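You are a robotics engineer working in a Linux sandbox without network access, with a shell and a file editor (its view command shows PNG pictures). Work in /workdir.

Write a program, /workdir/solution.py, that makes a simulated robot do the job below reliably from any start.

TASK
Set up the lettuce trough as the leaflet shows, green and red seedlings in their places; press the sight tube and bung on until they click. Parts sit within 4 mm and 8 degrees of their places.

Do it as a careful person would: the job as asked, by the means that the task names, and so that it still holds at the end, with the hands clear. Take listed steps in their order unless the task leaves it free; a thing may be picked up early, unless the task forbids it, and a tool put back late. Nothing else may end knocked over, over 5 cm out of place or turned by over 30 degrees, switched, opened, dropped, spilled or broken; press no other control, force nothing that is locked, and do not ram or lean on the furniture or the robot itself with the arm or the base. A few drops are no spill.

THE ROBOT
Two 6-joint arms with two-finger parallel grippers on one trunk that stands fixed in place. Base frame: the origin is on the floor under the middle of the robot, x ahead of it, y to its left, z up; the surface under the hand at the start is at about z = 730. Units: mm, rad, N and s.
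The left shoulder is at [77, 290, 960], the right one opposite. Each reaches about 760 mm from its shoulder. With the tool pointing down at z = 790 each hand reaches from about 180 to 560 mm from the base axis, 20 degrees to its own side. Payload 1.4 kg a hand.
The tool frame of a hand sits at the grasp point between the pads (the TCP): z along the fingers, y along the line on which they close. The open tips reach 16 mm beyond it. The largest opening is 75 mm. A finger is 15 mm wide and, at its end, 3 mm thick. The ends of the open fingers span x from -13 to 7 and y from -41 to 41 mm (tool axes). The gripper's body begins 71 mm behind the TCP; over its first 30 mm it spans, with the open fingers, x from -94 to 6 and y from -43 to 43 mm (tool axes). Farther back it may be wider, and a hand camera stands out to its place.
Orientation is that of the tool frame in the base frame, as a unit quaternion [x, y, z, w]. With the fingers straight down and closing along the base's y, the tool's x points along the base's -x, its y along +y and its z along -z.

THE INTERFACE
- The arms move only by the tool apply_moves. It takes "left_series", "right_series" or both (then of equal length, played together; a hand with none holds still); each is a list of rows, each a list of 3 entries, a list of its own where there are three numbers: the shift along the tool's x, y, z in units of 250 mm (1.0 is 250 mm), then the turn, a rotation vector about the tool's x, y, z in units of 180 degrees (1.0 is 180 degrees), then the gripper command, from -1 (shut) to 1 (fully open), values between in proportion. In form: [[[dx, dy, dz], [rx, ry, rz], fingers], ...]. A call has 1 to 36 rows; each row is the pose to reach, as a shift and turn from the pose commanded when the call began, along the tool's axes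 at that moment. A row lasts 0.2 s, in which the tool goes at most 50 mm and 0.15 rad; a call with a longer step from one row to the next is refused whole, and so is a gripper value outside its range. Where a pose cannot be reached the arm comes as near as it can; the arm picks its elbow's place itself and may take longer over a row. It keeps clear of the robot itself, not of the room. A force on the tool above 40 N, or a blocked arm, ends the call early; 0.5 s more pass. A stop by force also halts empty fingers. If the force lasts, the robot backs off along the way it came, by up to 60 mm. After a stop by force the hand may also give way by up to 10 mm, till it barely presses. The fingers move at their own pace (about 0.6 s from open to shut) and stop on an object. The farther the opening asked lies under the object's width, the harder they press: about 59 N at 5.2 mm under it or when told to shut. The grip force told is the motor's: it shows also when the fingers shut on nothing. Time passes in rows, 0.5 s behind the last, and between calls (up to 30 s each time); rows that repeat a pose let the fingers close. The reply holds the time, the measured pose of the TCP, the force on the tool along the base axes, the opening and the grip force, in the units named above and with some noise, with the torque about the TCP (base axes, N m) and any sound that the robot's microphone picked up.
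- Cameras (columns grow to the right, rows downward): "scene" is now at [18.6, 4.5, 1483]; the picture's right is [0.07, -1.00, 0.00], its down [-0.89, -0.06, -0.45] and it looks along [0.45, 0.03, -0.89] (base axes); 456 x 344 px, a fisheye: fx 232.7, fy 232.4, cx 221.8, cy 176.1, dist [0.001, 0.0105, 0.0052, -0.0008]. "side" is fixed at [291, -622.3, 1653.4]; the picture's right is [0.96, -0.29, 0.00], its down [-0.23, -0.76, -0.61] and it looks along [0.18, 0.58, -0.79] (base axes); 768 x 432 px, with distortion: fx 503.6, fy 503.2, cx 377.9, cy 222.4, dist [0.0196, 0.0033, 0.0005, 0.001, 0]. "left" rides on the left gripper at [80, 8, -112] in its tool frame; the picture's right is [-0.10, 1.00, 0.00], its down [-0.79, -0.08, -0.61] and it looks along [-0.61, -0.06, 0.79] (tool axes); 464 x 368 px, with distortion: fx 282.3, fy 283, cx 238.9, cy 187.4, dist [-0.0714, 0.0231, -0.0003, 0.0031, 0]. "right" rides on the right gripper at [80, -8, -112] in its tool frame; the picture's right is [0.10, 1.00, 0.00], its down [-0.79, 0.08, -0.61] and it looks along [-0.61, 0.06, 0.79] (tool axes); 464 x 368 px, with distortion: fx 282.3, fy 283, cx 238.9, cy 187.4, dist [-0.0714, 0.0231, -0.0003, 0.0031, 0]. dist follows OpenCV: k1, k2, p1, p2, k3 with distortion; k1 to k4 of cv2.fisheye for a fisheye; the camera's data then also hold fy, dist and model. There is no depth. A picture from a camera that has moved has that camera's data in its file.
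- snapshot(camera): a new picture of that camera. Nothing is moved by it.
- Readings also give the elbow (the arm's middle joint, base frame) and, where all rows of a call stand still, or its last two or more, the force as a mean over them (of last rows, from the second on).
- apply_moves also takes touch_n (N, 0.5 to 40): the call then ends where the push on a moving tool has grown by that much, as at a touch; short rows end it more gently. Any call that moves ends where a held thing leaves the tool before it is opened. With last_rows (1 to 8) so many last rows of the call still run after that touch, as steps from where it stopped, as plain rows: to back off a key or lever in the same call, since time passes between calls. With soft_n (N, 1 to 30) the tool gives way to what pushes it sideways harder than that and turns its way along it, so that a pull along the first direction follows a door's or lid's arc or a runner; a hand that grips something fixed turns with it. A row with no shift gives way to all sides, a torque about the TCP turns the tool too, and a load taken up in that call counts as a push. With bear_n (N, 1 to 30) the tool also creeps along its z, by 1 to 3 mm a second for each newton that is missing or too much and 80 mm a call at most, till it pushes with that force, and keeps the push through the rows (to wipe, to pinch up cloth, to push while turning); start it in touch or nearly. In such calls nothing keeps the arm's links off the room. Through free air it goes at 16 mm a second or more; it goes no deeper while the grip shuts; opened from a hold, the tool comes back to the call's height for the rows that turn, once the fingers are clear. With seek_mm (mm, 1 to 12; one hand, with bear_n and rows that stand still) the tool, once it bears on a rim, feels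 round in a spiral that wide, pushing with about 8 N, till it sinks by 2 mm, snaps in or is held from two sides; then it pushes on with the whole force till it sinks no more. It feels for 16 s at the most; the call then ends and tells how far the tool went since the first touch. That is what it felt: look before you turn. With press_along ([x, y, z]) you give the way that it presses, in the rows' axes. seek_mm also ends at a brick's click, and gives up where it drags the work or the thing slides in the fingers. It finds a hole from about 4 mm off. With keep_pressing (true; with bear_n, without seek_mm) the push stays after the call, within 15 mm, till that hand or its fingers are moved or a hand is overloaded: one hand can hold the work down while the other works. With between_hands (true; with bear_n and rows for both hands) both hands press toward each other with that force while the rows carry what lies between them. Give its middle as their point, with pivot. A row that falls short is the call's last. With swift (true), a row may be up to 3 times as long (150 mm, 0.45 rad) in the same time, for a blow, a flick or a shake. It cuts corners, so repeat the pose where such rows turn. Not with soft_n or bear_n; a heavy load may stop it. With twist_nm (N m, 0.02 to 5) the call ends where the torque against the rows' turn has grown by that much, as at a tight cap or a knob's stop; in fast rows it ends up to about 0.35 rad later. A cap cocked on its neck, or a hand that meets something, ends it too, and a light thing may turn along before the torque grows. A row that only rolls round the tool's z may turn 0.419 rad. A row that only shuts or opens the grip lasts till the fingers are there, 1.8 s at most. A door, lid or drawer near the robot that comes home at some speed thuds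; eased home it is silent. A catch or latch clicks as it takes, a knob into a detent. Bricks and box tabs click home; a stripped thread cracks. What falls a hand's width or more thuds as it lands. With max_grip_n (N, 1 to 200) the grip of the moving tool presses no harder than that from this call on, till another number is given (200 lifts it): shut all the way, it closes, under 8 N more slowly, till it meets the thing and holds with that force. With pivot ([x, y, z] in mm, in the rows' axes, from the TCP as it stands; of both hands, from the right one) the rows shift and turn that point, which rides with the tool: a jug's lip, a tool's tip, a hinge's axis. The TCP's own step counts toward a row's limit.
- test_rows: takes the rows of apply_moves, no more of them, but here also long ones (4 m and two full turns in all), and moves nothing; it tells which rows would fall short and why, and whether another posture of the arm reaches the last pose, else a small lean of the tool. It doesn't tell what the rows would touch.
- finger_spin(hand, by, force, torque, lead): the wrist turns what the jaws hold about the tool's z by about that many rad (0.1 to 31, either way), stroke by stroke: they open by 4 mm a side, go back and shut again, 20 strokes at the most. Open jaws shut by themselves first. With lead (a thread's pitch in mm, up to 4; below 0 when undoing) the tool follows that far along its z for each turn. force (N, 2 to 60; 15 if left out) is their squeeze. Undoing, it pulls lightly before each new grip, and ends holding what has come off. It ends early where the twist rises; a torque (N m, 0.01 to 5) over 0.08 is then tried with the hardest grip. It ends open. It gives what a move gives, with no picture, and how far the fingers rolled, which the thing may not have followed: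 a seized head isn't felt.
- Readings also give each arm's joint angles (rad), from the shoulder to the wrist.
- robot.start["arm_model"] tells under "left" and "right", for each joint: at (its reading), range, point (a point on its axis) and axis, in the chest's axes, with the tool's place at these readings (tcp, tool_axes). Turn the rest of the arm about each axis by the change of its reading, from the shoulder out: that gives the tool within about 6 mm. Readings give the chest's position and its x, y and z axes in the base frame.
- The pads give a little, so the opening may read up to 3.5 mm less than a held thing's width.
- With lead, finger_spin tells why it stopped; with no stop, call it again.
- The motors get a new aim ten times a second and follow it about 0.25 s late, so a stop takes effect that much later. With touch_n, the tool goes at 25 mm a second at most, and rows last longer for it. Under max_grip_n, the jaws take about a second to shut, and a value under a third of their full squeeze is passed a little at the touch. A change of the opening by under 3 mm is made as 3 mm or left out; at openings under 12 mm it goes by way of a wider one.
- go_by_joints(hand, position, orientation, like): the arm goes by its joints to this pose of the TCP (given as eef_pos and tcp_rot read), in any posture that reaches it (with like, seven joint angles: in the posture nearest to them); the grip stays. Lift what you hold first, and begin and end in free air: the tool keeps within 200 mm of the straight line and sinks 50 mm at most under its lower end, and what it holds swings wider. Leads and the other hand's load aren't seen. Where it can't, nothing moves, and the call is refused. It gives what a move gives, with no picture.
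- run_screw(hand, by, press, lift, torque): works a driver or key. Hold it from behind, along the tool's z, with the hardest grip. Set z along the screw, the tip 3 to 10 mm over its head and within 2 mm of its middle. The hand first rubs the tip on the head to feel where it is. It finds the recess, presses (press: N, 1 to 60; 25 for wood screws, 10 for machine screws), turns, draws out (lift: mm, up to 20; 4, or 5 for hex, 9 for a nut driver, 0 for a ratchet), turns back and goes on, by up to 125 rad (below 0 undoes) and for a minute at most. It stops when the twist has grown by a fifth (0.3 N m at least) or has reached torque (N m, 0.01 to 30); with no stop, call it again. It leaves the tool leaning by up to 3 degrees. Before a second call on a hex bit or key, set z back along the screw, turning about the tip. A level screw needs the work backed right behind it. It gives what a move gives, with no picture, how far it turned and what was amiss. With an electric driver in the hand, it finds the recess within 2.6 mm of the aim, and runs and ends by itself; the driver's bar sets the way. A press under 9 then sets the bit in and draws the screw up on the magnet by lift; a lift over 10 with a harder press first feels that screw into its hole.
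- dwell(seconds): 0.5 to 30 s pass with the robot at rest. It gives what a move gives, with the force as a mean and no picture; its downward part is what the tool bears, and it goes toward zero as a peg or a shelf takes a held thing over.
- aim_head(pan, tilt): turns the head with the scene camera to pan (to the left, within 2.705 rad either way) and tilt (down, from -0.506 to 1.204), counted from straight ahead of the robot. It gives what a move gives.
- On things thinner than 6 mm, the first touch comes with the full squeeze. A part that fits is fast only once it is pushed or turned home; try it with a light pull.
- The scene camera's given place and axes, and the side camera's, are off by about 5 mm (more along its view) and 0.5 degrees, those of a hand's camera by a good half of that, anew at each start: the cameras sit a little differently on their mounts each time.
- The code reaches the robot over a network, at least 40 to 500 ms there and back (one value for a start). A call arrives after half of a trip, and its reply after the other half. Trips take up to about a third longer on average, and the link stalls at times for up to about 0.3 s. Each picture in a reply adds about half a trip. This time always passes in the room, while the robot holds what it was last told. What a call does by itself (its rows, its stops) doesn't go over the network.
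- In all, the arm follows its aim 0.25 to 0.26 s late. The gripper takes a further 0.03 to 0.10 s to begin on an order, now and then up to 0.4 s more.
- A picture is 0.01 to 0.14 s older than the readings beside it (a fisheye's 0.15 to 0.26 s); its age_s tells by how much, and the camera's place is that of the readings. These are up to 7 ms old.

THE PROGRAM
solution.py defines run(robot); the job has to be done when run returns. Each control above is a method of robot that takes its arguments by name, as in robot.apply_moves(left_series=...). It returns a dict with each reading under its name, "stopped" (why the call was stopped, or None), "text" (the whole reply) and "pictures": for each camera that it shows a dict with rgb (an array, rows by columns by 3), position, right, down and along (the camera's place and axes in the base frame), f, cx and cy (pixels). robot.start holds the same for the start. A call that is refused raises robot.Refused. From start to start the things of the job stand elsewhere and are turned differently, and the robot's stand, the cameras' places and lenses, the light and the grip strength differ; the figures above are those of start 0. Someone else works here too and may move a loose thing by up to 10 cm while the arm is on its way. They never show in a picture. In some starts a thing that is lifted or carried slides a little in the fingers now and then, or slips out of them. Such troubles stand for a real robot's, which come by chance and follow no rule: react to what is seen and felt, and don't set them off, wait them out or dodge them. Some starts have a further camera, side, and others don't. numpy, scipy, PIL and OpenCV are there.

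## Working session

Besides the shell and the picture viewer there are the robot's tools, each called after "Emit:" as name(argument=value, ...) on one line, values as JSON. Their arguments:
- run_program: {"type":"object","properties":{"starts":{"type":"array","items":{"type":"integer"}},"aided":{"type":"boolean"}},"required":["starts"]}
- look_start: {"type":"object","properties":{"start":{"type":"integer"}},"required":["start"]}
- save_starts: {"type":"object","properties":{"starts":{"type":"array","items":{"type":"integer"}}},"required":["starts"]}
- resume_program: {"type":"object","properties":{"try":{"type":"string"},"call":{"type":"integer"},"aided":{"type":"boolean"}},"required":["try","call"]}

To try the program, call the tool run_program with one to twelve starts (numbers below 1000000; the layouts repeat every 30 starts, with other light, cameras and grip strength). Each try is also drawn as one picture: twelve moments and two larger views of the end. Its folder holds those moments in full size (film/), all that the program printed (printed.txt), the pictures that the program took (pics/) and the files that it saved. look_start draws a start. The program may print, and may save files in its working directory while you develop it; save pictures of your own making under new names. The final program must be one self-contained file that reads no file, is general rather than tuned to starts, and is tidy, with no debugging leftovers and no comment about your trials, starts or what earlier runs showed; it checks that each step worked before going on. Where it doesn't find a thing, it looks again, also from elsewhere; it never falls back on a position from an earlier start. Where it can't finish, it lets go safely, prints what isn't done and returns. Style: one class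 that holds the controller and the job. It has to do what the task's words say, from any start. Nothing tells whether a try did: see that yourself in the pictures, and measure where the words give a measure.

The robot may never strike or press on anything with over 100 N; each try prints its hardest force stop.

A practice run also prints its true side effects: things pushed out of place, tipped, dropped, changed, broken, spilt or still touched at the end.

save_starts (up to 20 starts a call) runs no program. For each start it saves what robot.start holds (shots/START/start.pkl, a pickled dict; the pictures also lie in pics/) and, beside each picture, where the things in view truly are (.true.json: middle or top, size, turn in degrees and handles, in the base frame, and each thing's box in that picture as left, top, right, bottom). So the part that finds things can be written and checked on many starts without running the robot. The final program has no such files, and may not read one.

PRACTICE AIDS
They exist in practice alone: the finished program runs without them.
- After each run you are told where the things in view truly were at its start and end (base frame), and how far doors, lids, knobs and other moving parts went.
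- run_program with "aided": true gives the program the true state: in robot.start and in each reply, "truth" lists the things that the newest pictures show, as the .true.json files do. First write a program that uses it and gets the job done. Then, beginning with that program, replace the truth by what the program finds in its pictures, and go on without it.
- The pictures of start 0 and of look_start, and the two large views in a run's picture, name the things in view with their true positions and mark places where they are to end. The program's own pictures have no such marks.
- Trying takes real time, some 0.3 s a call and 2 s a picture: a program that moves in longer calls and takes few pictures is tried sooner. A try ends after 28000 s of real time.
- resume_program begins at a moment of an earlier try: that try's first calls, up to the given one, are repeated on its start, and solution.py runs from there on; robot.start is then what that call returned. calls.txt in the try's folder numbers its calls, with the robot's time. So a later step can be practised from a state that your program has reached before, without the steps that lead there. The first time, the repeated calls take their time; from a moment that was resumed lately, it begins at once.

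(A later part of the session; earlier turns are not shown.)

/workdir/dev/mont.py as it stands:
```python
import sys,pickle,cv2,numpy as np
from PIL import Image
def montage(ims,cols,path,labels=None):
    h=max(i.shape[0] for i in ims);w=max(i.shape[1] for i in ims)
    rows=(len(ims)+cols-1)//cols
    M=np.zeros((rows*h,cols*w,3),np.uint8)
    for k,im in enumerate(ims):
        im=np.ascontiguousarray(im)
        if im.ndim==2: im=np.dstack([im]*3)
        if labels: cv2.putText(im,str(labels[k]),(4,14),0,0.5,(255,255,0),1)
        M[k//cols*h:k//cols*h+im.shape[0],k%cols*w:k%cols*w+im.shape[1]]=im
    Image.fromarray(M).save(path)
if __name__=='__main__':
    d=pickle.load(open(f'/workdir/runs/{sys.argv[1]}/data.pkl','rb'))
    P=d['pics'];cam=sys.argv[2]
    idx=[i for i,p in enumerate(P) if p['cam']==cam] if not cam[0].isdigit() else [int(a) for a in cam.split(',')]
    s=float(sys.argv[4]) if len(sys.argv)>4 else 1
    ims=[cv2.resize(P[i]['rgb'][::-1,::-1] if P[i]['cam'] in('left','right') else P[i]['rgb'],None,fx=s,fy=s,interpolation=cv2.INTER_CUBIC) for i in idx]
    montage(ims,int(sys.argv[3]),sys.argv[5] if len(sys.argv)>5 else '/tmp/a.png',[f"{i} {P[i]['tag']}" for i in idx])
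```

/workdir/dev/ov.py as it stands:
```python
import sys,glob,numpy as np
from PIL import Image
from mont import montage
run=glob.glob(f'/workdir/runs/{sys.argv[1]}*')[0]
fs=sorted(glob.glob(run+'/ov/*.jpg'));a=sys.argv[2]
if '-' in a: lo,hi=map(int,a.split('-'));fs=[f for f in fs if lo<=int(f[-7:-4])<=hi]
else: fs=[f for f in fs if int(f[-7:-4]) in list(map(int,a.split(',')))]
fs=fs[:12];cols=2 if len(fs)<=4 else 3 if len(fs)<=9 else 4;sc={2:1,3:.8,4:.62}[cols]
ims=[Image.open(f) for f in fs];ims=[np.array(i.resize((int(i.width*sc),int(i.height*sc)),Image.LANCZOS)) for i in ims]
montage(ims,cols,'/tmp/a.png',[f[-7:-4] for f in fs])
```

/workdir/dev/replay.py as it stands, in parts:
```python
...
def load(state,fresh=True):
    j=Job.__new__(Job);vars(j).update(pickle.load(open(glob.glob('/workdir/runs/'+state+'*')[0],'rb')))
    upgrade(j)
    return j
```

```bash
cd /workdir/dev; cat src/20_filter* src/30_vision* src/35_look*
```

```text
class TroughJob:
    """Estimates where everything is, moves the arms and does the job."""

    def __init__(self, robot):
        self.robot = robot
        self.reading = robot.start
        self.state, self.spread = np.zeros(0), np.zeros((0, 0))
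        self.shapes = kit_shapes()
        self.table = self.new_body(None, pose([0, 0, TABLE_HEIGHT]), [0, 0, 12, 0, 0, 0])
        self.head = self.new_body(None, np.eye(4), [6, 6, 8, 0.016, 0.012, 0.012], name="scene", mat_tone=None)
        self.left, self.right = self.new_arm("left", 1), self.new_arm("right", -1)
        self.things = [self.new_thing(kind) for kind in ("trough", "mat")]
        self.things += [self.new_thing(kind) for kind, part in PARTS.items() for _ in range(part.count)]
        self.trough, self.mat, self.lid = (self.all_of(kind)[0] for kind in ("trough", "mat", "lid"))
        self.seats = self.leaflet_steps()
        self.snapped, self.glance = False, 0.45

    def leaflet_steps(self):
        def seat(kind, parent, spot, colour=None):
            return Record(kind=kind, parent=parent, spot=np.array(spot), colour=colour, thing=None, tries=0)
        cup_foot = PLATE_TOP - CUP_SHOULDER
        planting = sorted(zip(CUP_HOLES, PLANTING), key=lambda pair: -pair[0][0] - pair[0][1])
        return [seat("float", self.trough, (*SPIGOT, FLOOR_HEIGHT)), seat("lid", self.trough, (0, 0, LID_SEAT)),
                *[seat("cup", self.lid, (*hole, cup_foot)) for hole in CUP_HOLES[2::-1] + CUP_HOLES[:2:-1]],
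                *[seat("seedling", self.lid, (*hole, cup_foot + CUP_FLOOR), colour) for hole, colour in planting],
                seat("bung", self.lid, (*FILL_HOLE, PLATE_TOP - BUNG_SHOULDER)),
                seat("tube", self.lid, (*SPIGOT, TUBE_SEAT))]

    # ---- The filter: unknowns, and the frames that depend on them

    def allot(self, sigmas):
        slots = np.arange(len(sigmas)) + len(self.state)
        self.state = np.r_[self.state, np.zeros(len(sigmas))]
        self.spread = np.pad(self.spread, (0, len(sigmas)))
        self.spread[slots, slots] = np.square(sigmas)
        return slots

    def new_body(self, parent, base, sigmas, **more):
        """A frame that lies near base in its parent's frame."""
        return Record(key=object(), parent=parent, base=base, slots=self.allot(sigmas), side=None, **more)

    def new_thing(self, kind):
        return self.new_body(self.table, np.eye(4), [0] * 6, kind=kind, form=self.shapes[kind], lost=True,
                             seen=False, sought=False, seated=False, alarm=0.45, votes=dict.fromkeys(LEAVES, 0.0))

    def known(self):
        """The things that aren't lost and don't ride on a lost trough."""
        return [thing for thing in self.things if not thing.lost and not (thing.seated and self.trough.lost)]

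    def all_of(self, kind):
        return [thing for thing in self.things if thing.kind == kind]

    def has_seen(self, kind):
        return any(thing.seen for thing in self.all_of(kind))

    def lose(self, thing):
        thing.form, thing.lost, thing.sought, thing.seated = self.shapes[thing.kind], True, False, False

    def fallen(self, thing):
        return lean(self.place(thing)) > 0.3

    def new_arm(self, side, sign):
        start, model = self.robot.start, self.robot.start["arm_model"][side]
        chest = pose(start["chest position"], Rotation.from_matrix(np.transpose(start["chest axes"])).as_matrix())
        limits, at = np.array(model["range"])[JOINTS], np.array(model["at"])[JOINTS]
        home = chest @ pose(model["tcp"], Rotation.from_matrix(np.transpose(model["tool_axes"])).as_matrix())
        arm = Record(
            side=side, sign=sign, at=at, lowest=limits[:, 0], highest=limits[:, 1], home=home,
            points=carry(chest, np.array(model["point"])[JOINTS]),
            axes=unit(np.array(model["axis"])[JOINTS] @ chest[:3, :3].T),
            joints=at, joints_seen=at, way=np.zeros(6), command=home, opening=WIDEST, held=None, hold=None, origin=None,
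            span=WIDEST, width=WIDEST, squeeze=0.0, sighted=False,
            lag=np.array([-FRICTION, FRICTION]), strokes=np.zeros((2, 6)),
            # Per joint: zero, scale, give under weight, backlash, and what changes with every move.
            joint_errors=np.array([self.allot(np.broadcast_to(sigmas, 6)) for sigmas in (
                0.035, 0.015, [0.003, 0.003, 0.005, 0.01, 0.01, 0.01], 0.003, 0.002)]),
            foot_errors=self.allot([6, 6, 6, 0.01, 0.01, 0.01]), tool_errors=self.allot([2, 2, 2, 0.01, 0.01, 0.01]))
        arm.camera = self.new_body(arm, inverse(home) @ given_pose(start["pictures"][side]),
                                   [3.5, 3.5, 6, 0.004, 0.004, 0.004], name=side, mat_tone=None)
        arm.fingers = [self.new_body(arm, np.eye(4), [0] * 6, kind="finger", sign=k, form=shape(
            [solid(finger_points(k))], lines=[(np.array(FINGER_OUTLINES[-k * sign]) * [1, -sign, 1])[::sign]],
            dark=True))
            for k in (1, -1)]
        arm.palm = self.new_body(arm, np.eye(4), [0] * 6, kind="palm",
                                 form=shape([solid(lattice((-94, 7), (-62, 62), (-130, -63)))]))
        return arm

    def joint_terms(self, arm, joints, way):
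        """What each joint error is multiplied by."""
        return np.array([np.ones(6), joints - MID_POSTURE, weight_torques(arm, joints), way, np.ones(6)])

    def foot(self, arm):
        return pose(arm.points[0]) @ nudge(self.state[arm.foot_errors]) @ pose(-arm.points[0])

    def frame(self, body):
        """The true pose of a body or a hand, and the motion that each unknown gives it."""
        motions = np.zeros((6, len(self.state)))
        if body is None:
            return np.eye(4), motions
        if body.side:
            terms = self.joint_terms(body, body.joints, body.way)
            tool, points, axes = forward(body, body.joints + (terms * self.state[body.joint_errors]).sum(0))
            place = self.foot(body) @ tool @ nudge(self.state[body.tool_errors])
            motions[:, body.joint_errors] = np.c_[np.cross(points, axes), axes].T[:, None] * terms
            motions[:, body.foot_errors] = twists(pose(body.points[0]))
            motions[:, body.tool_errors] = twists(place)
            return place, motions
        place, motions = self.frame(body.parent)
        place = place @ body.base @ nudge(self.state[body.slots])
        motions[:, body.slots] = twists(place)
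        return place, motions

    def place(self, body):
        return self.frame(body)[0]

    def loosen(self, body, sigmas, pivot=np.eye(4)):
        """Adds doubt about a body's place, along and about the axes of a pivot given in its own frame."""
        modes = twists(pivot) * sigmas
        self.spread[np.ix_(body.slots, body.slots)] += modes @ modes.T

    def assume(self, body, parent, place, sigmas, pivot=np.eye(4)):
        """Forgets where a body was and takes it to be near this place, riding on parent."""
        body.parent, body.base = parent, inverse(self.place(parent)) @ place
        self.state[body.slots] = 0
        self.spread[body.slots] = self.spread[:, body.slots] = 0
        self.loosen(body, sigmas, pivot)

    def let_drift(self, arm):
        """The part of an arm's error that no term explains changes as the arm moves."""
        kept = np.exp(-np.linalg.norm(arm.joints - arm.joints_seen) / 0.3)
        slots, arm.joints_seen = arm.joint_errors[-1], arm.joints
        self.state[slots] *= kept
        self.spread[slots] *= kept
        self.spread[:, slots] *= kept
        self.spread[slots, slots] += (1 - kept ** 2) * DRIFT ** 2 + 0.0007 ** 2
        self.spread[arm.tool_errors, arm.tool_errors] += np.square([0.2, 0.2, 0.2, 0.0003, 0.0003, 0.0003])

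    # ---- Seeing

    def take(self, camera):
        picture = self.robot.snapshot(camera=camera.name)["pictures"][camera.name]
        if camera.parent:
            arm = camera.parent
            arm.joints = backward(arm, given_pose(picture) @ inverse(camera.base), arm.joints)[0]
        else:
            camera.base = given_pose(picture)
        for arm in (self.left, self.right):
            self.let_drift(arm)
            for finger in arm.fingers:
                finger.base = pose([0, finger.sign * arm.width / 2, 0])
        image = picture["rgb"].astype(np.float32)
        logs = np.log(cv2.GaussianBlur(image, (0, 0), 0.6) + 8)
        return Record(camera=camera, picture=picture, image=image, logs=logs)

    def screens(self, view):
        """All that can hide something: bodies with their inverse poses, and balls that cover the arms."""
        bodies, balls = self.known(), []
        for arm in (self.left, self.right):
            bodies += [*arm.fingers, arm.palm]
            if arm is not view.camera.parent:
                tool, joints = self.place(arm), forward(arm, arm.joints)[1]
                chain = np.vstack([joints[1:], carry(tool, [-44, 0, -90])])
                balls += [[*point, 62] for a, b in zip(chain, chain[1:]) for point in np.linspace(a, b, 6)]
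                balls += [[*carry(tool, [x, 0, -120]), 26] for x in (10, 35, 60, 88)]
        return [(body, inverse(self.place(body))) for body in bodies], np.array(balls)

    def in_sight(self, view, points, screens, spared=(), support=None, dark=False):
        camera = self.place(view.camera)
        eye, (bodies, balls) = camera[:3, 3], screens
        seen = framed(view.picture, carry(inverse(camera), points))
        rays, offsets = unit(points - eye), balls[:, :3] - eye
        along = rays @ offsets.T
        seen &= ~(((offsets ** 2).sum(1) - along ** 2 < balls[:, 3] ** 2) & (along > 0)
                  & (along < np.linalg.norm(points - eye, axis=1)[:, None])).any(1)
        for body, into in bodies:
            if body not in spared and seen.any():
                origin, targets = carry(into, eye), carry(into, points[seen])
                covered = np.zeros(len(targets), bool)
                for piece in body.form.solids:
                    if not piece.hollow:
                        grow = 1 + np.linalg.norm(piece.centre - origin) / view.picture["f"]
                        beyond = 500 if dark and body.form.dark else -1 - grow
                        covered |= crossed(piece, origin, targets, grow * (body is not support), beyond)
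                seen[seen] = ~covered
        return seen

    def own_edges(self, view, form, place, gap):
        """The outline of a shape, without what its own pieces hide or back."""
        eye = carry(inverse(place), self.place(view.camera)[:3, 3])
        edges = outline(form, eye, gap / view.picture["f"])
        if edges is None or form.lines:
            return edges
        keep = np.ones(len(edges.points), bool)
        for index, piece in enumerate(form.solids):
            if not piece.hollow:
                others = edges.pieces != index
                backs = piece.cue is not None or not (form.rims or piece.clear)
                keep[others] &= ~crossed(piece, eye, edges.points[others], -0.3, 100 if backs else -9)
        return subset(edges, keep)

    def visible_edges(self, view, bodies):
        screens, found = self.screens(view), []
        for body in bodies:
            place = self.place(body)
            edges = self.own_edges(view, body.form, place, 2.5 if view.camera is self.head else 4.5)
            if edges is not None:
                spared = [*body.parent.fingers, body.parent.palm] if body.kind == "finger" else [body]
                points = carry(place, edges.points)
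                edges = subset(edges, self.in_sight(view, points, screens, spared, body.parent, body.form.dark))
            if edges is not None and len(edges.points) >= 4:
                found.append((body, edges))
        return found

    def draw(self, view, place, edges):
        """Where edge points fall in the picture, and the outward normals there."""
        into = inverse(self.place(view.camera)) @ place
        pixels = project(view.picture, carry(into, edges.points))
        along = unit(project(view.picture, carry(into, edges.points + 0.1 * edges.tangents)) - pixels)
        return pixels, along[:, ::-1] * [1, -1]

    def linearise(self, view, found):
        """For each body: its edges' pixels and normals, how they move with it, and how it moves with the unknowns."""
        camera, camera_motions = self.frame(view.camera)
        into, parts = inverse(camera), []
        for body, edges in found:
            place, motions = self.frame(body)
            points = carry(place, edges.points)
            centre, local = points.mean(0), carry(into, points)
            pixels = project(view.picture, local)
            along = unit(project(view.picture, local + 0.1 * edges.tangents @ (into @ place)[:3, :3].T) - pixels)
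            shifts = np.stack([100 * (project(view.picture, local + 0.01 * axis) - pixels)
                               for axis in camera[:3, :3]], -1)
            slopes = np.concatenate([shifts, np.cross((points - centre)[:, None], shifts)], -1)
            parts.append(Record(body=body, edges=edges, pixels=pixels, normals=along[:, ::-1] * [1, -1], slopes=slopes,
                                motions=twists(pose(-centre)) @ (motions - camera_motions)))
        return parts

    def rough_guesses(self, view, found):
        """Searches the four ways in which the picture is least certain; gives the best few states."""
        parts = self.linearise(view, found)
        values, vectors = np.linalg.eigh(self.spread)
        root = vectors * np.sqrt(np.maximum(values, 0))
        columns = [np.concatenate(column) for column in zip(*[
            (part.pixels, part.normals, part.edges.cues, part.edges.weights, part.slopes @ (part.motions @ root))
            for part in parts])]
        pixels, normals, cues, weights, flow = (column[::1 + len(column) // 250] for column in columns)
        _, sizes, ways = np.linalg.svd(flow.reshape(-1, len(root)) / np.sqrt(len(pixels)), full_matrices=False)
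        if sizes[0] < 1.5:
            return [self.state.copy()]
        sizes, ways = sizes[:4] + 1e-6, ways[:4]
        stride = max(1.5, (np.prod(np.maximum(6 * sizes, 4)) / 100000) ** 0.25)
        grid = lattice(*[np.arange(-count, count + 1) for count in 3 * sizes // stride]) * stride / sizes
        grid, flow = grid[np.linalg.norm(grid, axis=1) < 3.4], flow @ ways.T
        scores = np.concatenate([
            contrast(view, pixels + np.einsum("nij,hj->hni", flow, block), normals, cues, max(2, stride)) @ weights
            for block in np.array_split(grid, 1 + len(grid) // 2000)]) / weights.sum() - 0.008 * (grid ** 2).sum(1)
        guesses = []
        while len(guesses) < 3 and scores.max() > -1:
            best = grid[scores.argmax()]
            scores[np.linalg.norm((grid - best) * sizes, axis=1) < 2.5 * stride] = -1
            guesses.append(self.state + root @ (best @ ways))
        return guesses

    def refine(self, view, bodies, prior):
        """Iterated Kalman update from the present state; gives the new spread and each body's part in it."""
< truncated lines 266-298 >
...isses = part.wanted - part.rows @ (part.motions @ (self.state - prior))
            spread = self.spread - gain @ knowledge @ reach_out.T
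        for part in parts:
            part.matched = (part.trust > 0) & (abs(part.misses) < 1.3)
            # A hole counts as much as a long side, which would also fit if the thing were shifted along it.
            sizes = np.bincount(part.edges.pieces)[part.edges.pieces]
            part.match = np.average(part.matched, weights=part.edges.weights / np.maximum(sizes, 15))
        return (spread + spread.T) / 2, parts

    def align(self, view, bodies):
        """Corrects the filter by the outlines of these bodies, and gives each one's part in that."""
        found, prior, best = self.visible_edges(view, bodies), self.state.copy(), None
        if not found:
            return []
        for guess in self.rough_guesses(view, found):
            self.state = guess
            spread, parts = self.refine(view, bodies, prior)
            match = np.concatenate([part.matched for part in parts] + [[0]]).mean()
            if best is None or match > best[0] + 0.03:
                best = match, self.state, spread, parts
            if match > 0.7:
                break
        _, self.state, self.spread, parts = best
        return parts

    def tones(self, view, points):
        """The colours at these points, relative to the mat's."""
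        pixels = project(view.picture, carry(inverse(self.place(view.camera)), points))
        return tone(sample(view.logs, pixels)) - view.camera.mat_tone

    def learn_light(self, view):
        if self.mat.lost or self.trough.lost:
            return
        points = carry(self.place(self.mat), lattice(np.linspace(-155, 155, 14), np.linspace(-415, 415, 34), [0]))
        points = points[(abs(carry(inverse(self.place(self.trough)), points)[:, :2]) > [85, 155]).any(1)]
        points = points[self.in_sight(view, points, self.screens(view))]
        if len(points) >= (4 if view.camera.mat_tone is None else 25):
            view.camera.mat_tone = np.zeros(3)
            view.camera.mat_tone = np.median(self.tones(view, points), axis=0)

    def colour_match(self, view, form, edges, place, shifts=np.zeros((1, 3))):
        """For each shift and edge point, how well the colour inside that point fits; nan where it has none."""
        fits, eye = np.full((len(shifts), len(edges.points)), np.nan), inverse(place) @ self.place(view.camera)[:, 3]
        for index, piece in enumerate(form.solids):
            mine, shows = edges.pieces == index, piece.colour is not None and (piece.faces[piece.bare] @ eye < 0).all()
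            if shows and mine.any() and view.camera.mat_tone is not None:
                inner = carry(place, edges.points[mine] + 0.5 * (piece.centre - edges.points[mine]))
                fits[:, mine] = likeness(self.tones(view, inner + shifts[:, None]), piece.colour)
        return fits

    def sweep(self, view, kind, starts, half, stride):
        """Slides a shape's outline over a square about each (score, place); gives the same, rated and best first."""
        form, screens, results = self.shapes[kind], self.screens(view), []
        steps = np.arange(-half, half + 0.1, stride)
        shifts, into = lattice(steps, steps, [0]), inverse(self.place(view.camera))
        for earlier, place in starts:
            edges = self.own_edges(view, form, place, 2.0 if not form.rims else 8.0)
            seen = np.zeros(1) if edges is None else self.in_sight(view, carry(place, edges.points), screens)
            if seen.mean() < 0.35 or not (form.rims or seen[edges.pieces == 0].any()):
                continue
            edges = subset(edges, seen)
            pixels = project(view.picture, carry(into, carry(place, edges.points) + shifts[:, None]))
            scores = contrast(view, pixels, self.draw(view, place, edges)[1], edges.cues) @ edges.weights
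            scores *= seen.mean() ** 0.25 / edges.weights.sum()
            fits = self.colour_match(view, form, edges, place, shifts)
            if not np.isnan(fits).all():
                scores *= np.sqrt(np.nanmean(fits, axis=1))
            results.append((earlier * scores.max(), pose(shifts[scores.argmax()]) @ place))
        return sorted(results, key=lambda result: -result[0])

    def family(self, thing):
        """The thing and all that rides on it."""
        riders = [other for other in self.things if other.parent is thing and not other.lost]
        return [thing] + [member for rider in riders for member in self.family(rider)]

    def evidence(self, parts, thing):
        """How many edge points of a thing and its riders were looked for, and the share that was found."""
        parts = [part for part in parts if part.body in self.family(thing)]
        count = sum(len(part.matched) for part in parts)
        return count, sum(part.match * len(part.matched) for part in parts) / max(count, 1)

    def unsettle(self, thing):
        """Adds doubt about a thing's place, in the ways in which it is free to move."""
        if thing.parent.side:
            self.loosen(thing, [3, 0.5, 3, 0.02, 0.15, 0.03], inverse(thing.base))
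        elif self.fallen(thing):
            pitch = lean(self.place(thing))
            flat = thing.parent is self.table and abs(pitch - (PARTS[thing.kind].lying or 0)) < 0.08
            sigmas = [5, 5, 1, 0, 0.02, 0.12] if flat else [5, 5, 2, 0, 0.15, 0.12]
            self.loosen(thing, sigmas, pose(axes=rot([0, -pitch, 0])))
        elif thing.parent is self.table:
            self.loosen(thing, [6, 6, 0, 0, 0, 0.03 if thing.form.rims else 0])
        else:
            self.loosen(thing, [3, 3, 3, 0.02, 0.02, 0.02])

    def refit(self, view, thing, needed):
        """Looks for a thing near where it should be; keeps the result only if that share of its outline fits."""
        saved = self.state.copy(), self.spread.copy()
        self.unsettle(thing)
        parts = self.align(view, self.family(thing))
        count, match = self.evidence(parts, thing)
        if count < 8 or match < needed:
            self.state, self.spread = saved
            return False
        view.parts = [part for part in view.parts if part.body not in self.family(thing)] + parts
        return True

    def sight_fingers(self, view):
        """Finds out how a hand's camera sits on its mount, from the outlines of both open fingers."""
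        arm, saved = view.camera.parent, (self.state.copy(), self.spread.copy())
        matches = [part.match for part in self.align(view, arm.fingers)]
        arm.sighted = sum(matches) > 1.5 and min(matches) > 0.6
        if not arm.sighted:
            self.state, self.spread = saved

    def look(self, camera, target=None):
        """Takes a picture and corrects all estimates; a thing that it shows to be gone is marked as lost."""
        view, arm = self.take(camera), camera.parent
        bodies = self.known()
        if arm and not arm.sighted and not arm.held:
            self.sight_fingers(view)
        if arm and arm.sighted and arm.width > 70:
            bodies += arm.fingers
        saved = self.state.copy(), self.spread.copy()
        view.parts = self.align(view, bodies)
        self.learn_light(view)
        doubtful = [body for body in bodies if self.doubts(view, body)]
        if doubtful:
            self.state, self.spread = saved
            aside = [member for thing in doubtful for member in self.family(thing)]
            view.parts = [part for part in view.parts if part.body in aside]
            view.parts += self.align(view, [body for body in bodies if body not in aside])
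        for thing in doubtful:
            if not thing.seated and self.doubts(view, thing):
                self.inspect(view, thing, thing is target)
        for part in view.parts:
            if part.body.kind == "seedling" and part.match > 0.7:
                self.read_leaves(view, part.body)
        return view

    def doubts(self, view, thing):
        count, match = self.evidence(view.parts, thing)
        return thing.kind not in ("mat", "finger") and count >= 10 and match < 0.55

    def inspect(self, view, thing, strict):
        """Follows up a thing whose outline fits badly. Unless strict, a small one is kept while its colour shows."""
        count, match = self.evidence(view.parts, thing)
        if self.refit(view, thing, max(match + 0.15, 0.6)) or thing.parent.side or match > thing.alarm:
            return
        if thing.kind not in SMALL_PARTS:
            if count < 60 or self.head_shows(thing):
                return
        elif not strict:
            part = next(part for part in view.parts if part.body is thing)
            fits = np.nan_to_num(self.colour_match(view, thing.form, part.edges, self.place(thing))[0])
            if count < 20 or match > 0.35 or np.mean(part.matched | (fits > 0.4)) > 0.4:
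                return
        self.lose(thing)
        thing.alarm *= 0.85   # so that bad light can't raise the same alarm for ever

    def head_shows(self, thing):
        """Whether the head's camera, too, sees a thing where it is thought to be."""
        view, saved = self.take(self.head), (self.state.copy(), self.spread.copy())
        count, match = self.evidence(self.align(view, self.known()), thing)
        self.state, self.spread = saved
        return count >= 40 and match > 0.6

    def leaf_colours(self, view, seedling):
        """How well each colour fits where a seedling's leaves should be; nothing if they are out of sight."""
        points = carry(self.place(seedling), lattice((-5, 0, 5), (-5, 0, 5), (56, 61, 66)))
        points = points[self.in_sight(view, points, self.screens(view), [seedling])]
        if len(points) < 12 or view.camera.mat_tone is None:
            return {}
        return {colour: likeness(self.tones(view, points), leaf).mean() for colour, leaf in LEAVES.items()}

    def read_leaves(self, view, seedling):
        for colour, fit in self.leaf_colours(view, seedling).items():
            seedling.votes[colour] += fit

    def support(self, point):
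        """What a part would rest on at this point, and the point on top of that."""
        for body, height in ((self.lid, PLATE_TOP), (self.trough, FLOOR_HEIGHT), (self.mat, 0)):
            place, size = self.place(body), body.form.solids[0].points.max(0)
            if not body.lost and (abs(carry(inverse(place), point)) < size)[:2].all():
                return self.table if body is self.mat else body, np.r_[point[:2], place[2, 3] + height]
        return self.table, np.r_[point[:2], self.place(self.table)[2, 3] - MAT_THICKNESS]

    def tinted(self, view, kind, cells):
        """The cells in which something unknown has this kind's colour."""
        steps, screens = np.arange(-20, 21, 4), self.screens(view)
        patch, found = lattice(steps, steps, [PARTS[kind].radius]), []
        for cell in cells:
            points = cell + patch[likeness(self.tones(view, cell + patch), self.shapes[kind].solids[0].colour) > 0.4]
            if len(points) >= 4 and self.in_sight(view, points, screens).sum() >= 4:
                found.append(cell)
        return found

    def spot_large(self, view):
        """Searches the head's picture for mat, trough and lid where they are lost; a closed trough shows by its lid."""
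        for thing in (self.mat, self.trough, self.lid):
            if thing.lost:
                kind, height = ("lid", LID_SEAT) if thing is self.trough and self.lid.seated else (thing.kind, 0)
                starts = [(1, self.place(self.table) @ pose(point, rot([0, 0, angle])))
                          for point in lattice((330, 450, 570, 690), (-120, 0, 120), [height])
                          for angle in np.radians(np.arange(-30, 31, 3))]
                for score, place in self.sweep(view, kind, starts, 60, 5)[:3]:
                    if thing.lost and score > 0.4:
                        self.adopt(view, thing, self.table, raised(place, self.place(self.table)[2, 3] - place[2, 3]))
        self.learn_light(view)

    def guess_parts(self, view, kind):
        """Where a picture may show a loose part. Only a hand's camera shows enough to tell a fallen one."""
        close, form, into = view.camera is not self.head, self.shapes[kind], inverse(self.place(view.camera))
        cells = [point for body, point in map(self.support, lattice(range(200, 780, 40), range(-560, 580, 40), [0]))
                 if (close or body is self.table) and framed(view.picture, carry(into, point + [0, 0, 20]), -10)]
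        starts = [(1, resting(form, cell, 0, 0)) for cell in cells]
        if close and PARTS[kind].lying and view.camera.mat_tone is not None and self.has_seen(kind):
            starts += [(odds, resting(form, cell, yaw, share * PARTS[kind].lying))
                       for cell in self.tinted(view, kind, cells) for yaw in np.radians(np.arange(0, 360, 15))
                       for share, odds in ((1, 1), (0.75, 0.72), (0.5, 0.72), (0.3, 0.64))]
        rough = [guess for guess in self.sweep(view, kind, starts, 21, 2)[:120] if guess[0] > 0.22]
        return [(score ** 0.5, place) for score, place in self.sweep(view, kind, rough, 8, 1)
                if score > 0.4 ** 2 and self.is_free(kind, place)]

    def is_free(self, kind, place):
        core = np.array([[*self.shapes[kind].solids[0].centre, PARTS[kind].radius - 5]])
        return self.clearance(self.obstacles(self.mat), core, place) > 0

    def adopt_parts(self, view, kind, guesses, needed):
        """Gives each guess with that score to the lost part last seen nearest to it. False if none holds up."""
        form, found = self.shapes[kind], False
        for score, place in guesses[:30]:
            missing = [thing for thing in self.all_of(kind) if thing.lost]
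            if missing and score > needed and self.is_free(kind, place):
                body, spot = self.support(carry(place, form.solids[0].centre))
                found |= self.adopt(view, min(missing, key=lambda thing: apart(self.place(thing), place)[0]),
                                    body, resting(form, spot, heading(place), lean(place)))
        return found

    def adopt(self, view, thing, support, place):
        """Takes a lost thing to rest at this place if its outline bears that out."""
        before = thing.parent, self.place(thing)
        self.assume(thing, support, place, [0] * 6)
        thing.lost, thing.votes = False, dict.fromkeys(LEAVES, 0.0)
        leafless = thing.kind == "seedling" and self.fallen(thing) and \
            max(self.leaf_colours(view, thing).values(), default=1) < 0.1
        if leafless or not self.refit(view, thing, 0.6 if thing is self.trough else 0.7):
            self.assume(thing, *before, [0] * 6)
            thing.lost = True
        elif thing.kind == "seedling":
            self.read_leaves(view, thing)
        thing.seen |= not thing.lost
        return not thing.lost
```

```bash
cd /workdir/dev; python3 ov.py 057_start50 46,47,49,50,55,56; cat wrap.py | head -150
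```

```text
"""development wrapper: logging, overlays, truth comparison"""
import sys,time,pickle,os,traceback
import sol
from sol import *
from PIL import Image
np.set_printoptions(precision=1,suppress=True,linewidth=200)
NAMES={'lettuce trough':'trough','level float':'float','trough lid':'lid','net cup':'cup','sight tube':'tube','filler bung':'bung'}
class Spy:
    def __init__(s,robot,log): s._r=robot;s._log=log;s.start=robot.start;s.Refused=robot.Refused;s.n=0;s.truth=None
    def __getattr__(s,name):
        f=getattr(s._r,name)
        def g(**kw):
            r=f(**kw);s.n+=1;s._log.append((name,kw,r))
            if 'truth' in r: s.truth=r['truth']
            if name!='snapshot':
                t=[l for l in r['text'].split('\n') if not l.startswith(('left','right','chest','head','time','stops so','truth'))]
                if t: print('   #',s.n,'TEXT',t)
            return r
        return g
def overlay(j,v,sc=1.5):
    im=cv2.resize(v.picture['rgb'],None,fx=sc,fy=sc,interpolation=cv2.INTER_CUBIC)
    for p in getattr(v,'parts',[]):
        px,n=j.draw(v,j.place(p.body),p.edges)
        for u,m in zip(px,p.matched):
            if np.abs(u).max()<2000: cv2.circle(im,tuple((((u+.5)*sc-.5)*16).astype(int)),13,(255,255,0) if m else (255,0,255),-1,cv2.LINE_AA,4)
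    return im if v.camera.name=='scene' else im[::-1,::-1]
class Mixin:
    quiet=False
    def setup(s):
        os.makedirs('ov',exist_ok=True);s.t0=time.time()
    def say(s,*a): print('#%d t%.0f'%(s.robot.n,s.reading['time']),*a)
    def look(s,camera,*a):
        b0=s.place(camera);before=[t for t in s.things if t.lost]
        v=super().look(camera,*a);b1=s.place(camera)
        Image.fromarray(overlay(s,v)).save('ov/%03d.jpg'%s.robot.n,quality=88)
        s.say('look',camera.name,'jump',(b1-b0)[:3,3],'%.1f'%np.degrees(apart(b0,b1)[1]),' '.join(f'{p.body.kind[:4]}{len(p.matched)}:{p.match:.2f}' for p in v.parts if p.match<.8 or p.body.parent.side),*['LOST '+t.kind for t in s.things if t.lost and all(t is not b for b in before)],s.compare(v))
        return v
    def compare(s,v):
        T=s.robot.truth
        if not T: return ''
        T=T['things'] if isinstance(T,dict) else T
        tr=[t for t in T if t['name']=='lettuce trough']
        if tr: s.ref=pose(np.array(tr[0]['centre'])-[0,0,34],rot([0,0,np.radians(tr[0]['yaw']+90)]))
        if not hasattr(s,'ref') or s.trough.lost: return ''
        out=''
        for th in s.things:
            if th.parent is s.table and th is not getattr(s,'focus',None) or th.lost or th.parent is not s.table and not th.parent.side and th is not getattr(s,'focus',None): continue
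            c=carry(inverse(s.place(s.trough))@s.place(th),[0,0,{'cup':22.5}.get(th.kind,PARTS[th.kind].height/2)])
            m=[(carry(inverse(s.ref),t['centre']),t) for t in T if NAMES.get(t['name'],'seedling' if 'seedling' in t['name'] else '')==th.kind]
            if m:
                b,t=min(m,key=lambda a:np.linalg.norm(a[0]-c));out+=f' | {th.kind} true {b} tilt {t["tilt"]} err {c-b} lean {np.degrees(lean(s.place(th))):.1f}'
        return out
    def adopt(s,view,thing,support,place):
        r=super().adopt(view,thing,support,place)
        P=s.place(thing) if r else place
        s.say('adopt',thing.kind,P[:3,3],'lean %.0f head %.0f'%(np.degrees(lean(P)),np.degrees(heading(P))),r,*(['ev %d %.2f'%s.evidence(view.parts,thing),'votes %.2f %.2f'%tuple(thing.votes.values()),s.nearest(thing)] if r else []))
        if r and s.robot.n: Image.fromarray(overlay(s,view)).save('ov/%03d.jpg'%s.robot.n,quality=88)
        return r
    def nearest(s,th):
        m=[t for t in s.robot.truth or [] if th.kind in t['name']]
        if not m or th.kind not in PARTS: return ''
        c=carry(s.place(th),[0,0,PARTS[th.kind].height/2]);t=min(m,key=lambda t:np.linalg.norm(c-t['centre']))
        return 'TRUE tilt %d err %s'%(t['tilt'],c-t['centre'])
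    odds={};armed=False;dropped=()
    def wake(s):
        if not s.robot.n: super().wake()
    moves={};moved=()
    def dice(s):
        if not hasattr(s,'rng'): s.rng=np.random.default_rng(int(abs(s.reading['left_wrist_force'][0]*1e3+s.state[8]*1e6))%100000)
        return s.rng
    def corrupt(s,thing,key):
        if key in s.moved or s.dice().random()>=s.moves.get(key,0): return
        s.moved=[*s.moved,key]
        for _ in range(50):
            r=s.rng.uniform(8,90);a=s.rng.uniform(0,6.3)
            d=np.array([r*np.cos(a)*(.3 if thing.form.rims else 1),r*np.sin(a),0]);t=s.rng.normal()*.04
            if thing.form.rims or s.clearance(s.obstacles(thing,s.mat),np.array([[0,0,35,34.]]),pose(d)@s.place(thing))>0: break
        thing.base=pose(d)@thing.base@pose(axes=rot([0,0,t]));s.say('INJECT move',thing.kind,d,'%.1f'%np.degrees(t))
    def install(s,seat,thing):
        s.corrupt(thing,thing.kind);return super().install(seat,thing)
    def fetch(s,arm,thing,*a):
        r=super().fetch(arm,thing,*a)
        if r: s.corrupt(s.trough,'trough_'+thing.kind)
        if s.odds:
            if not hasattr(s,'rng'): s.rng=np.random.default_rng(int(abs(s.reading['left_wrist_force'][0]*1e3+s.state[8]*1e6))%100000)
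            s.armed=r and all(thing is not t for t in s.dropped) and s.rng.random()<s.odds.get(thing.kind,0)
        return r
    def send(s,arm,commands,*a,**o):
        if s.armed and arm.held and len(commands)>12:
            s.armed=False;s.dropped=[*s.dropped,arm.held];k=s.rng.integers(2,8)
            steps=[inverse(arm.command)@p for p in commands[:k+2]]
            rows=[[(st[:3,3]/250).tolist(),(rotvec(st[:3,:3])/np.pi).tolist(),2*(arm.opening if i<k else min(75,arm.width+12))/75-1] for i,st in enumerate(steps)]
            s.note(s.robot.apply_moves(**{arm.side+'_series':rows}));arm.command=commands[k+1]
            if s.reading['stopped']:
                for a in (s.left,s.right): a.command=forward(a,a.joints)[0]
            s.say('INJECT',arm.held.kind,'row',k,s.place(arm.held)[:3,3])
            super().send(arm,[arm.command]*4);return False
        return super().send(arm,commands,*a,**o)
    def plan_righting(s,arm,thing):
        t=time.time();s.focus=thing;r=super().plan_righting(arm,thing)
        d=lambda M:'%s yaw %.0f tilt %.0f'%(M[:3,3],np.degrees(heading(M)),np.degrees(np.arctan2((rot([0,0,-heading(M)])@M[:3,2])[0],-M[2,2])))
        s.say('RIGHT',thing.kind,s.place(thing)[:3,3],'head %.0f'%np.degrees(heading(s.place(thing))),*([None] if r is None else ['span',r[1],'pick',d(s.place(thing)@r[0]),'put',d(r[2]@r[0]),'lean %.0f head %.0f'%(np.degrees(lean(r[2])),np.degrees(heading(r[2])))]),'took %.1f'%(time.time()-t))
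        return r
    def settle(s,arm,goal,*a,**k):
        r=super().settle(arm,goal,*a,**k);s.say('settle',arm.side,'off',s.offset(arm,goal),'ang %.1f'%np.degrees(apart(s.place(arm),goal)[1]),'lag',(arm.lag*1000).round().astype(int).tolist());return r
    def slide(s,arm,goal,*a,**k):
        r=super().slide(arm,goal,*a,**k);s.say('slide',arm.side,'off',s.offset(arm,goal),'F',s.reading[arm.side+'_wrist_force'],'w',arm.width);return r
    def travel(s,arm,goal,*a,**k):
        r=super().travel(arm,goal,*a,**k);s.say('travel',arm.side,goal[:3,3],'off',s.offset(arm,goal),'w',arm.width);return r
    def set_fingers(s,arm,*a,**k):
        r=super().set_fingers(arm,*a,**k);s.say('fingers',a,'w',arm.width,'f',s.reading[arm.side+'_grasp_force']);return r
    def plan_hold(s,arm,thing,*a,**k):
        s.focus=thing;h=super().plan_hold(arm,thing,*a,**k)
        if h is None: s.say('PLAN',thing.kind,None)
        else: M=s.place(thing)@h;s.say('PLAN',thing.kind,s.place(thing)[:3,3],'yaw %.0f tilt %.0f room %.0f'%(np.degrees(heading(M)),180-np.degrees(lean(M)),s.clearance(s.obstacles(thing),hand_cloud(min(75,PARTS[thing.kind].width+24)),M)),'real %.0f'%(time.time()-s.t0))
        return h
    def misfit(s,thing,seat):
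        r=super().misfit(thing,seat)
        if getattr(s,'mute',0): return r
        there=inverse(s.seat_place(seat))@s.place(thing);s.say('misfit',thing.kind,there[:3,3],'lean %.1f'%np.degrees(r[2]),'yaw %.1f'%np.degrees(heading(there)) if thing.kind=='lid' else '');return r
    def leaf_colours(s,view,t):
        r=super().leaf_colours(view,t)
        if t.form is s.shapes['planted']: s.say('leaves',{k:round(float(v),2) for k,v in r.items()})
        return r
    def rub_in(s,*a):
        s.mute=True;super().rub_in(*a);s.mute=False;s.say('rubbed')
    def transfer(s,*a):
        s.mute=False;super().transfer(*a)
    def sweep(s,view,kind,starts,half,stride):
        t=time.time();r=super().sweep(view,kind,starts,half,stride)
        if view.camera is not s.head: s.say('sweep',kind,len(starts),'%.1fs'%(time.time()-t),*['%.2f(%d,%d h%d p%d)'%(a,*P[:2,3],np.degrees(heading(P)),np.degrees(lean(P))) for a,P in r[:5]])
        return r
    def advance(s,seat):
        k=[i for i,x in enumerate(s.seats) if x is seat][0];s.say('==== STEP',k,seat.kind,seat.colour,seat.spot);mark(s,'s%02d_%03d'%(k,s.robot.n))
        s.mute=True;r=super().advance(seat);s.mute=False;s.say('==== END',k,'OK' if seat.thing else 'FAILED' if r else 'FAILED no plan');return r
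    def store(s,name='state.pkl'):
        d={k:v for k,v in vars(s).items() if k!='robot'};pickle.dump(d,open(name,'wb'))
class Job(Mixin,TroughJob): pass
def launch(robot,script,state=None):
    log=[];spy=Spy(robot,log);real=sys.stdout;sys.stdout=open('trace.txt','w',buffering=1)
    if state:
        j=Job.__new__(Job);vars(j).update(pickle.load(open(state,'rb')));j.robot=spy;spy.n=j.calls;upgrade(j)
    else: j=Job(spy)
    j.setup()
    try: script(j)
    except Exception: traceback.print_exc(file=sys.stdout)
    if spy.truth:
        try: spy.snapshot(camera='scene');print('SUM',verdict(spy.truth))
        except Exception: traceback.print_exc(file=sys.stdout)
    pickle.dump(dict(start=dict(robot.start),log=log),open('log.pkl','wb'))
```

View /tmp/a.png

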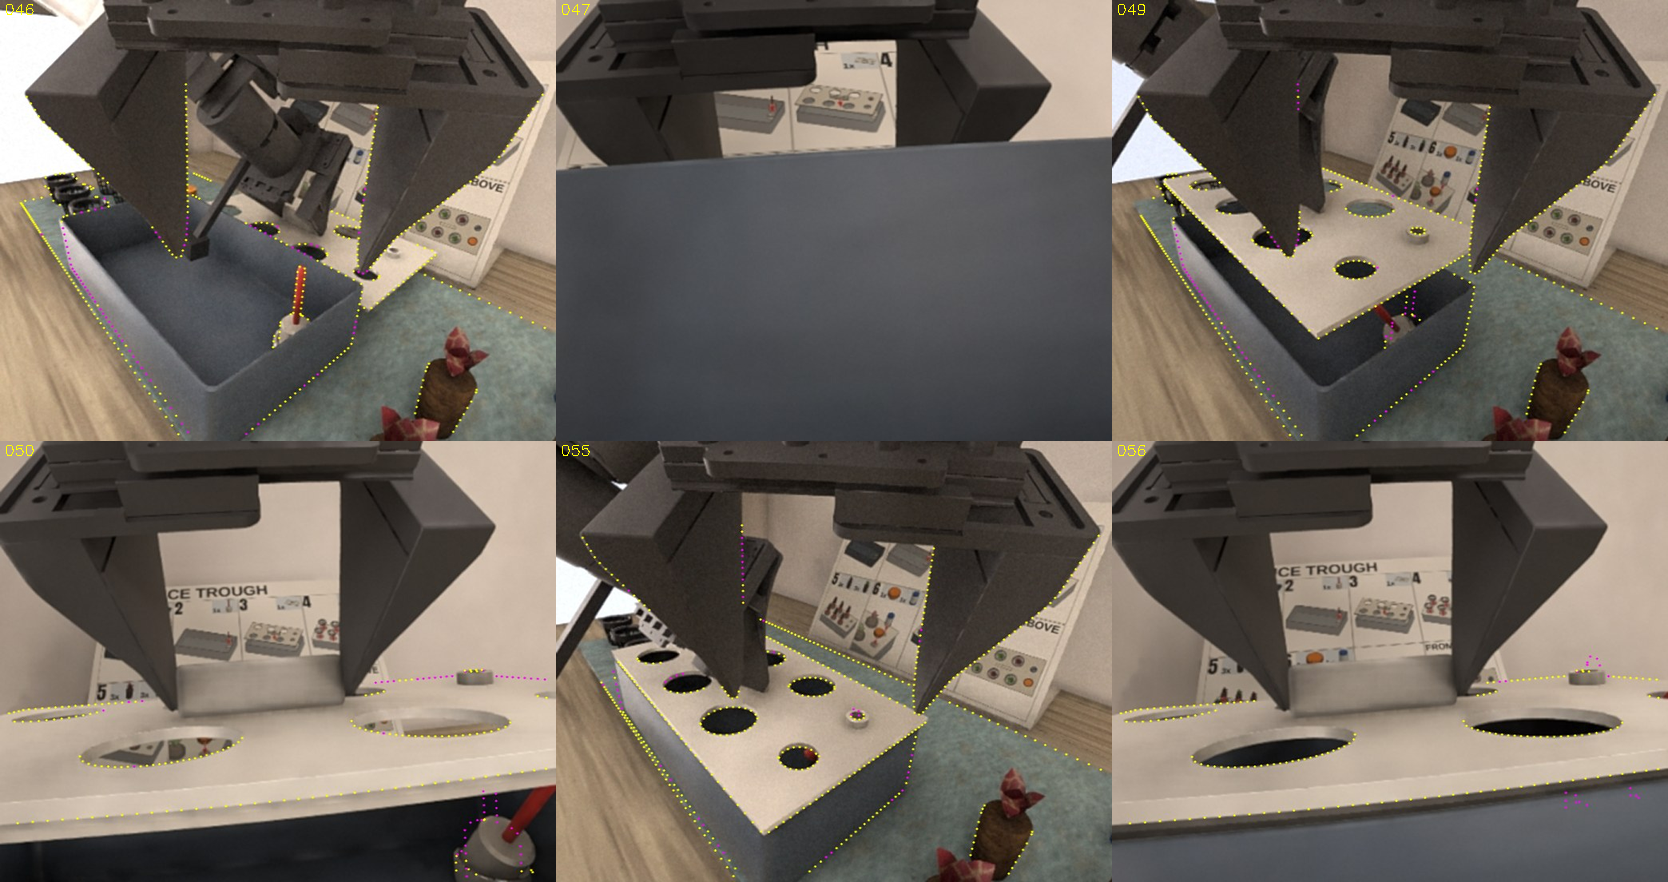

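```bash
cd /workdir/dev; cat replay.py; sed -n 150,200p wrap.py; python3 - <<'E'
import pickle,numpy as np
L=pickle.load(open('../runs/057_start50/log.pkl','rb'))['log']
for i in (44,45,46,47,48,49,50):
    n,kw,r=L[i-1]
    print(i,n,r['time'],r['stopped'],len(kw.get('left_series',[])),[ (t['name'],t['centre'],t['tilt']) for t in r.get('truth',[]) if t['name'] in('level float','trough lid','lettuce trough')])
n,kw,r=L[47]
print(np.round(np.array([x[0] for x in kw['left_series']])*250))
print(r['text'][:1500])
E
```

```text
import glob,pickle,sys
from wrap import *
class Replay:
    class Refused(Exception): pass
    def __init__(s,n):
        s.dir=glob.glob(f'/workdir/runs/{n}*')[0];d=pickle.load(open(s.dir+'/log.pkl','rb'));s.start=d['start'];s.log=d['log'];s.k=0
    def __getattr__(s,name):
        def g(**kw):
            n,k,r=s.log[s.k];s.k+=1
            assert n==name,(n,name,s.k);return r
        return g

def load(state,fresh=True):
    j=Job.__new__(Job);vars(j).update(pickle.load(open(glob.glob('/workdir/runs/'+state+'*')[0],'rb')))
    upgrade(j)
    return j
    pickle.dump(dict(start=dict(robot.start),log=log),open('log.pkl','wb'))
    sys.stdout=real
    print(*[l[:150] for l in open('trace.txt') if 'not done' in l or 'Error' in l or 'trouble' in l or l.startswith('stopped:') or 'SUM' in l][-8:],'real %.0f sim %.0f calls %d'%(time.time()-j.t0,j.reading['time'],spy.n))
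def mark(j,name):
    j.calls=j.robot.n;j.store(name+'.pkl');print('MARK',name,'call',j.calls)

def verdict(T):
    by=lambda w:[t for t in T if w in t['name']]
    lid,tr=by('lid')[0],by('lettuce trough')[0];yaw=np.radians((lid['yaw']+tr['yaw'])/2+90)
    ref=inverse(pose(np.array(lid['centre'])-[0,0,16],rot([0,0,yaw])));out=[]
    for w,spots,z in (('float',[SPIGOT],-13),('cup',CUP_HOLES,-2),('red',CUP_HOLES[::2],18),('green',CUP_HOLES[1::2],18),('tube',[SPIGOT],34),('bung',[FILL_HOLE],14)):
        e=[min(np.linalg.norm(carry(ref,t['centre'])-[*p,z]) for p in spots) for t in by(w)]
        if e: out.append('%s%d %.1f/%d'%(w,len(e),max(e),max(t['tilt'] for t in by(w))))
    return 'lid %.1f/%d '%(np.linalg.norm(np.array(lid['centre'])-tr['centre']-[0,0,43]),lid['tilt'])+' '.join(out)

def upgrade(j):
    j.shapes=kit_shapes()
    for t in j.things:
        if not hasattr(t,'seen'): t.seen=True
        if not hasattr(t,'alarm'): t.alarm=.45
        t.form=j.shapes['planted' if t.kind=='seedling' and t.seated else t.kind]
    for a in (j.left,j.right):
        if not hasattr(a,'origin'): a.origin=None
        if not hasattr(a,'span'): a.span=75
        for f in a.fingers+[a.palm]:
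            for p in f.form.solids: p.bare=np.zeros(len(p.faces),bool);p.clear=False
    if not hasattr(j,'glance'): j.glance=0.45
    for x in j.seats:
        if not hasattr(x,'tries'): x.tries=0
44 apply_moves 98.4 None 2 [('lettuce trough', [488.0, 30.0, 773.0], 0), ('level float', [517.0, -88.0, 787.0], 0), ('trough lid', [662.0, 32.0, 756.0], 0)]
45 apply_moves 100.5 None 7 [('lettuce trough', [488.0, 30.0, 773.0], 0), ('level float', [517.0, -88.0, 787.0], 0), ('trough lid', [662.0, 32.0, 781.0], 0)]Traceback (most recent call last):
  File "<stdin>", line 5, in <module>
KeyError: 'time'
```

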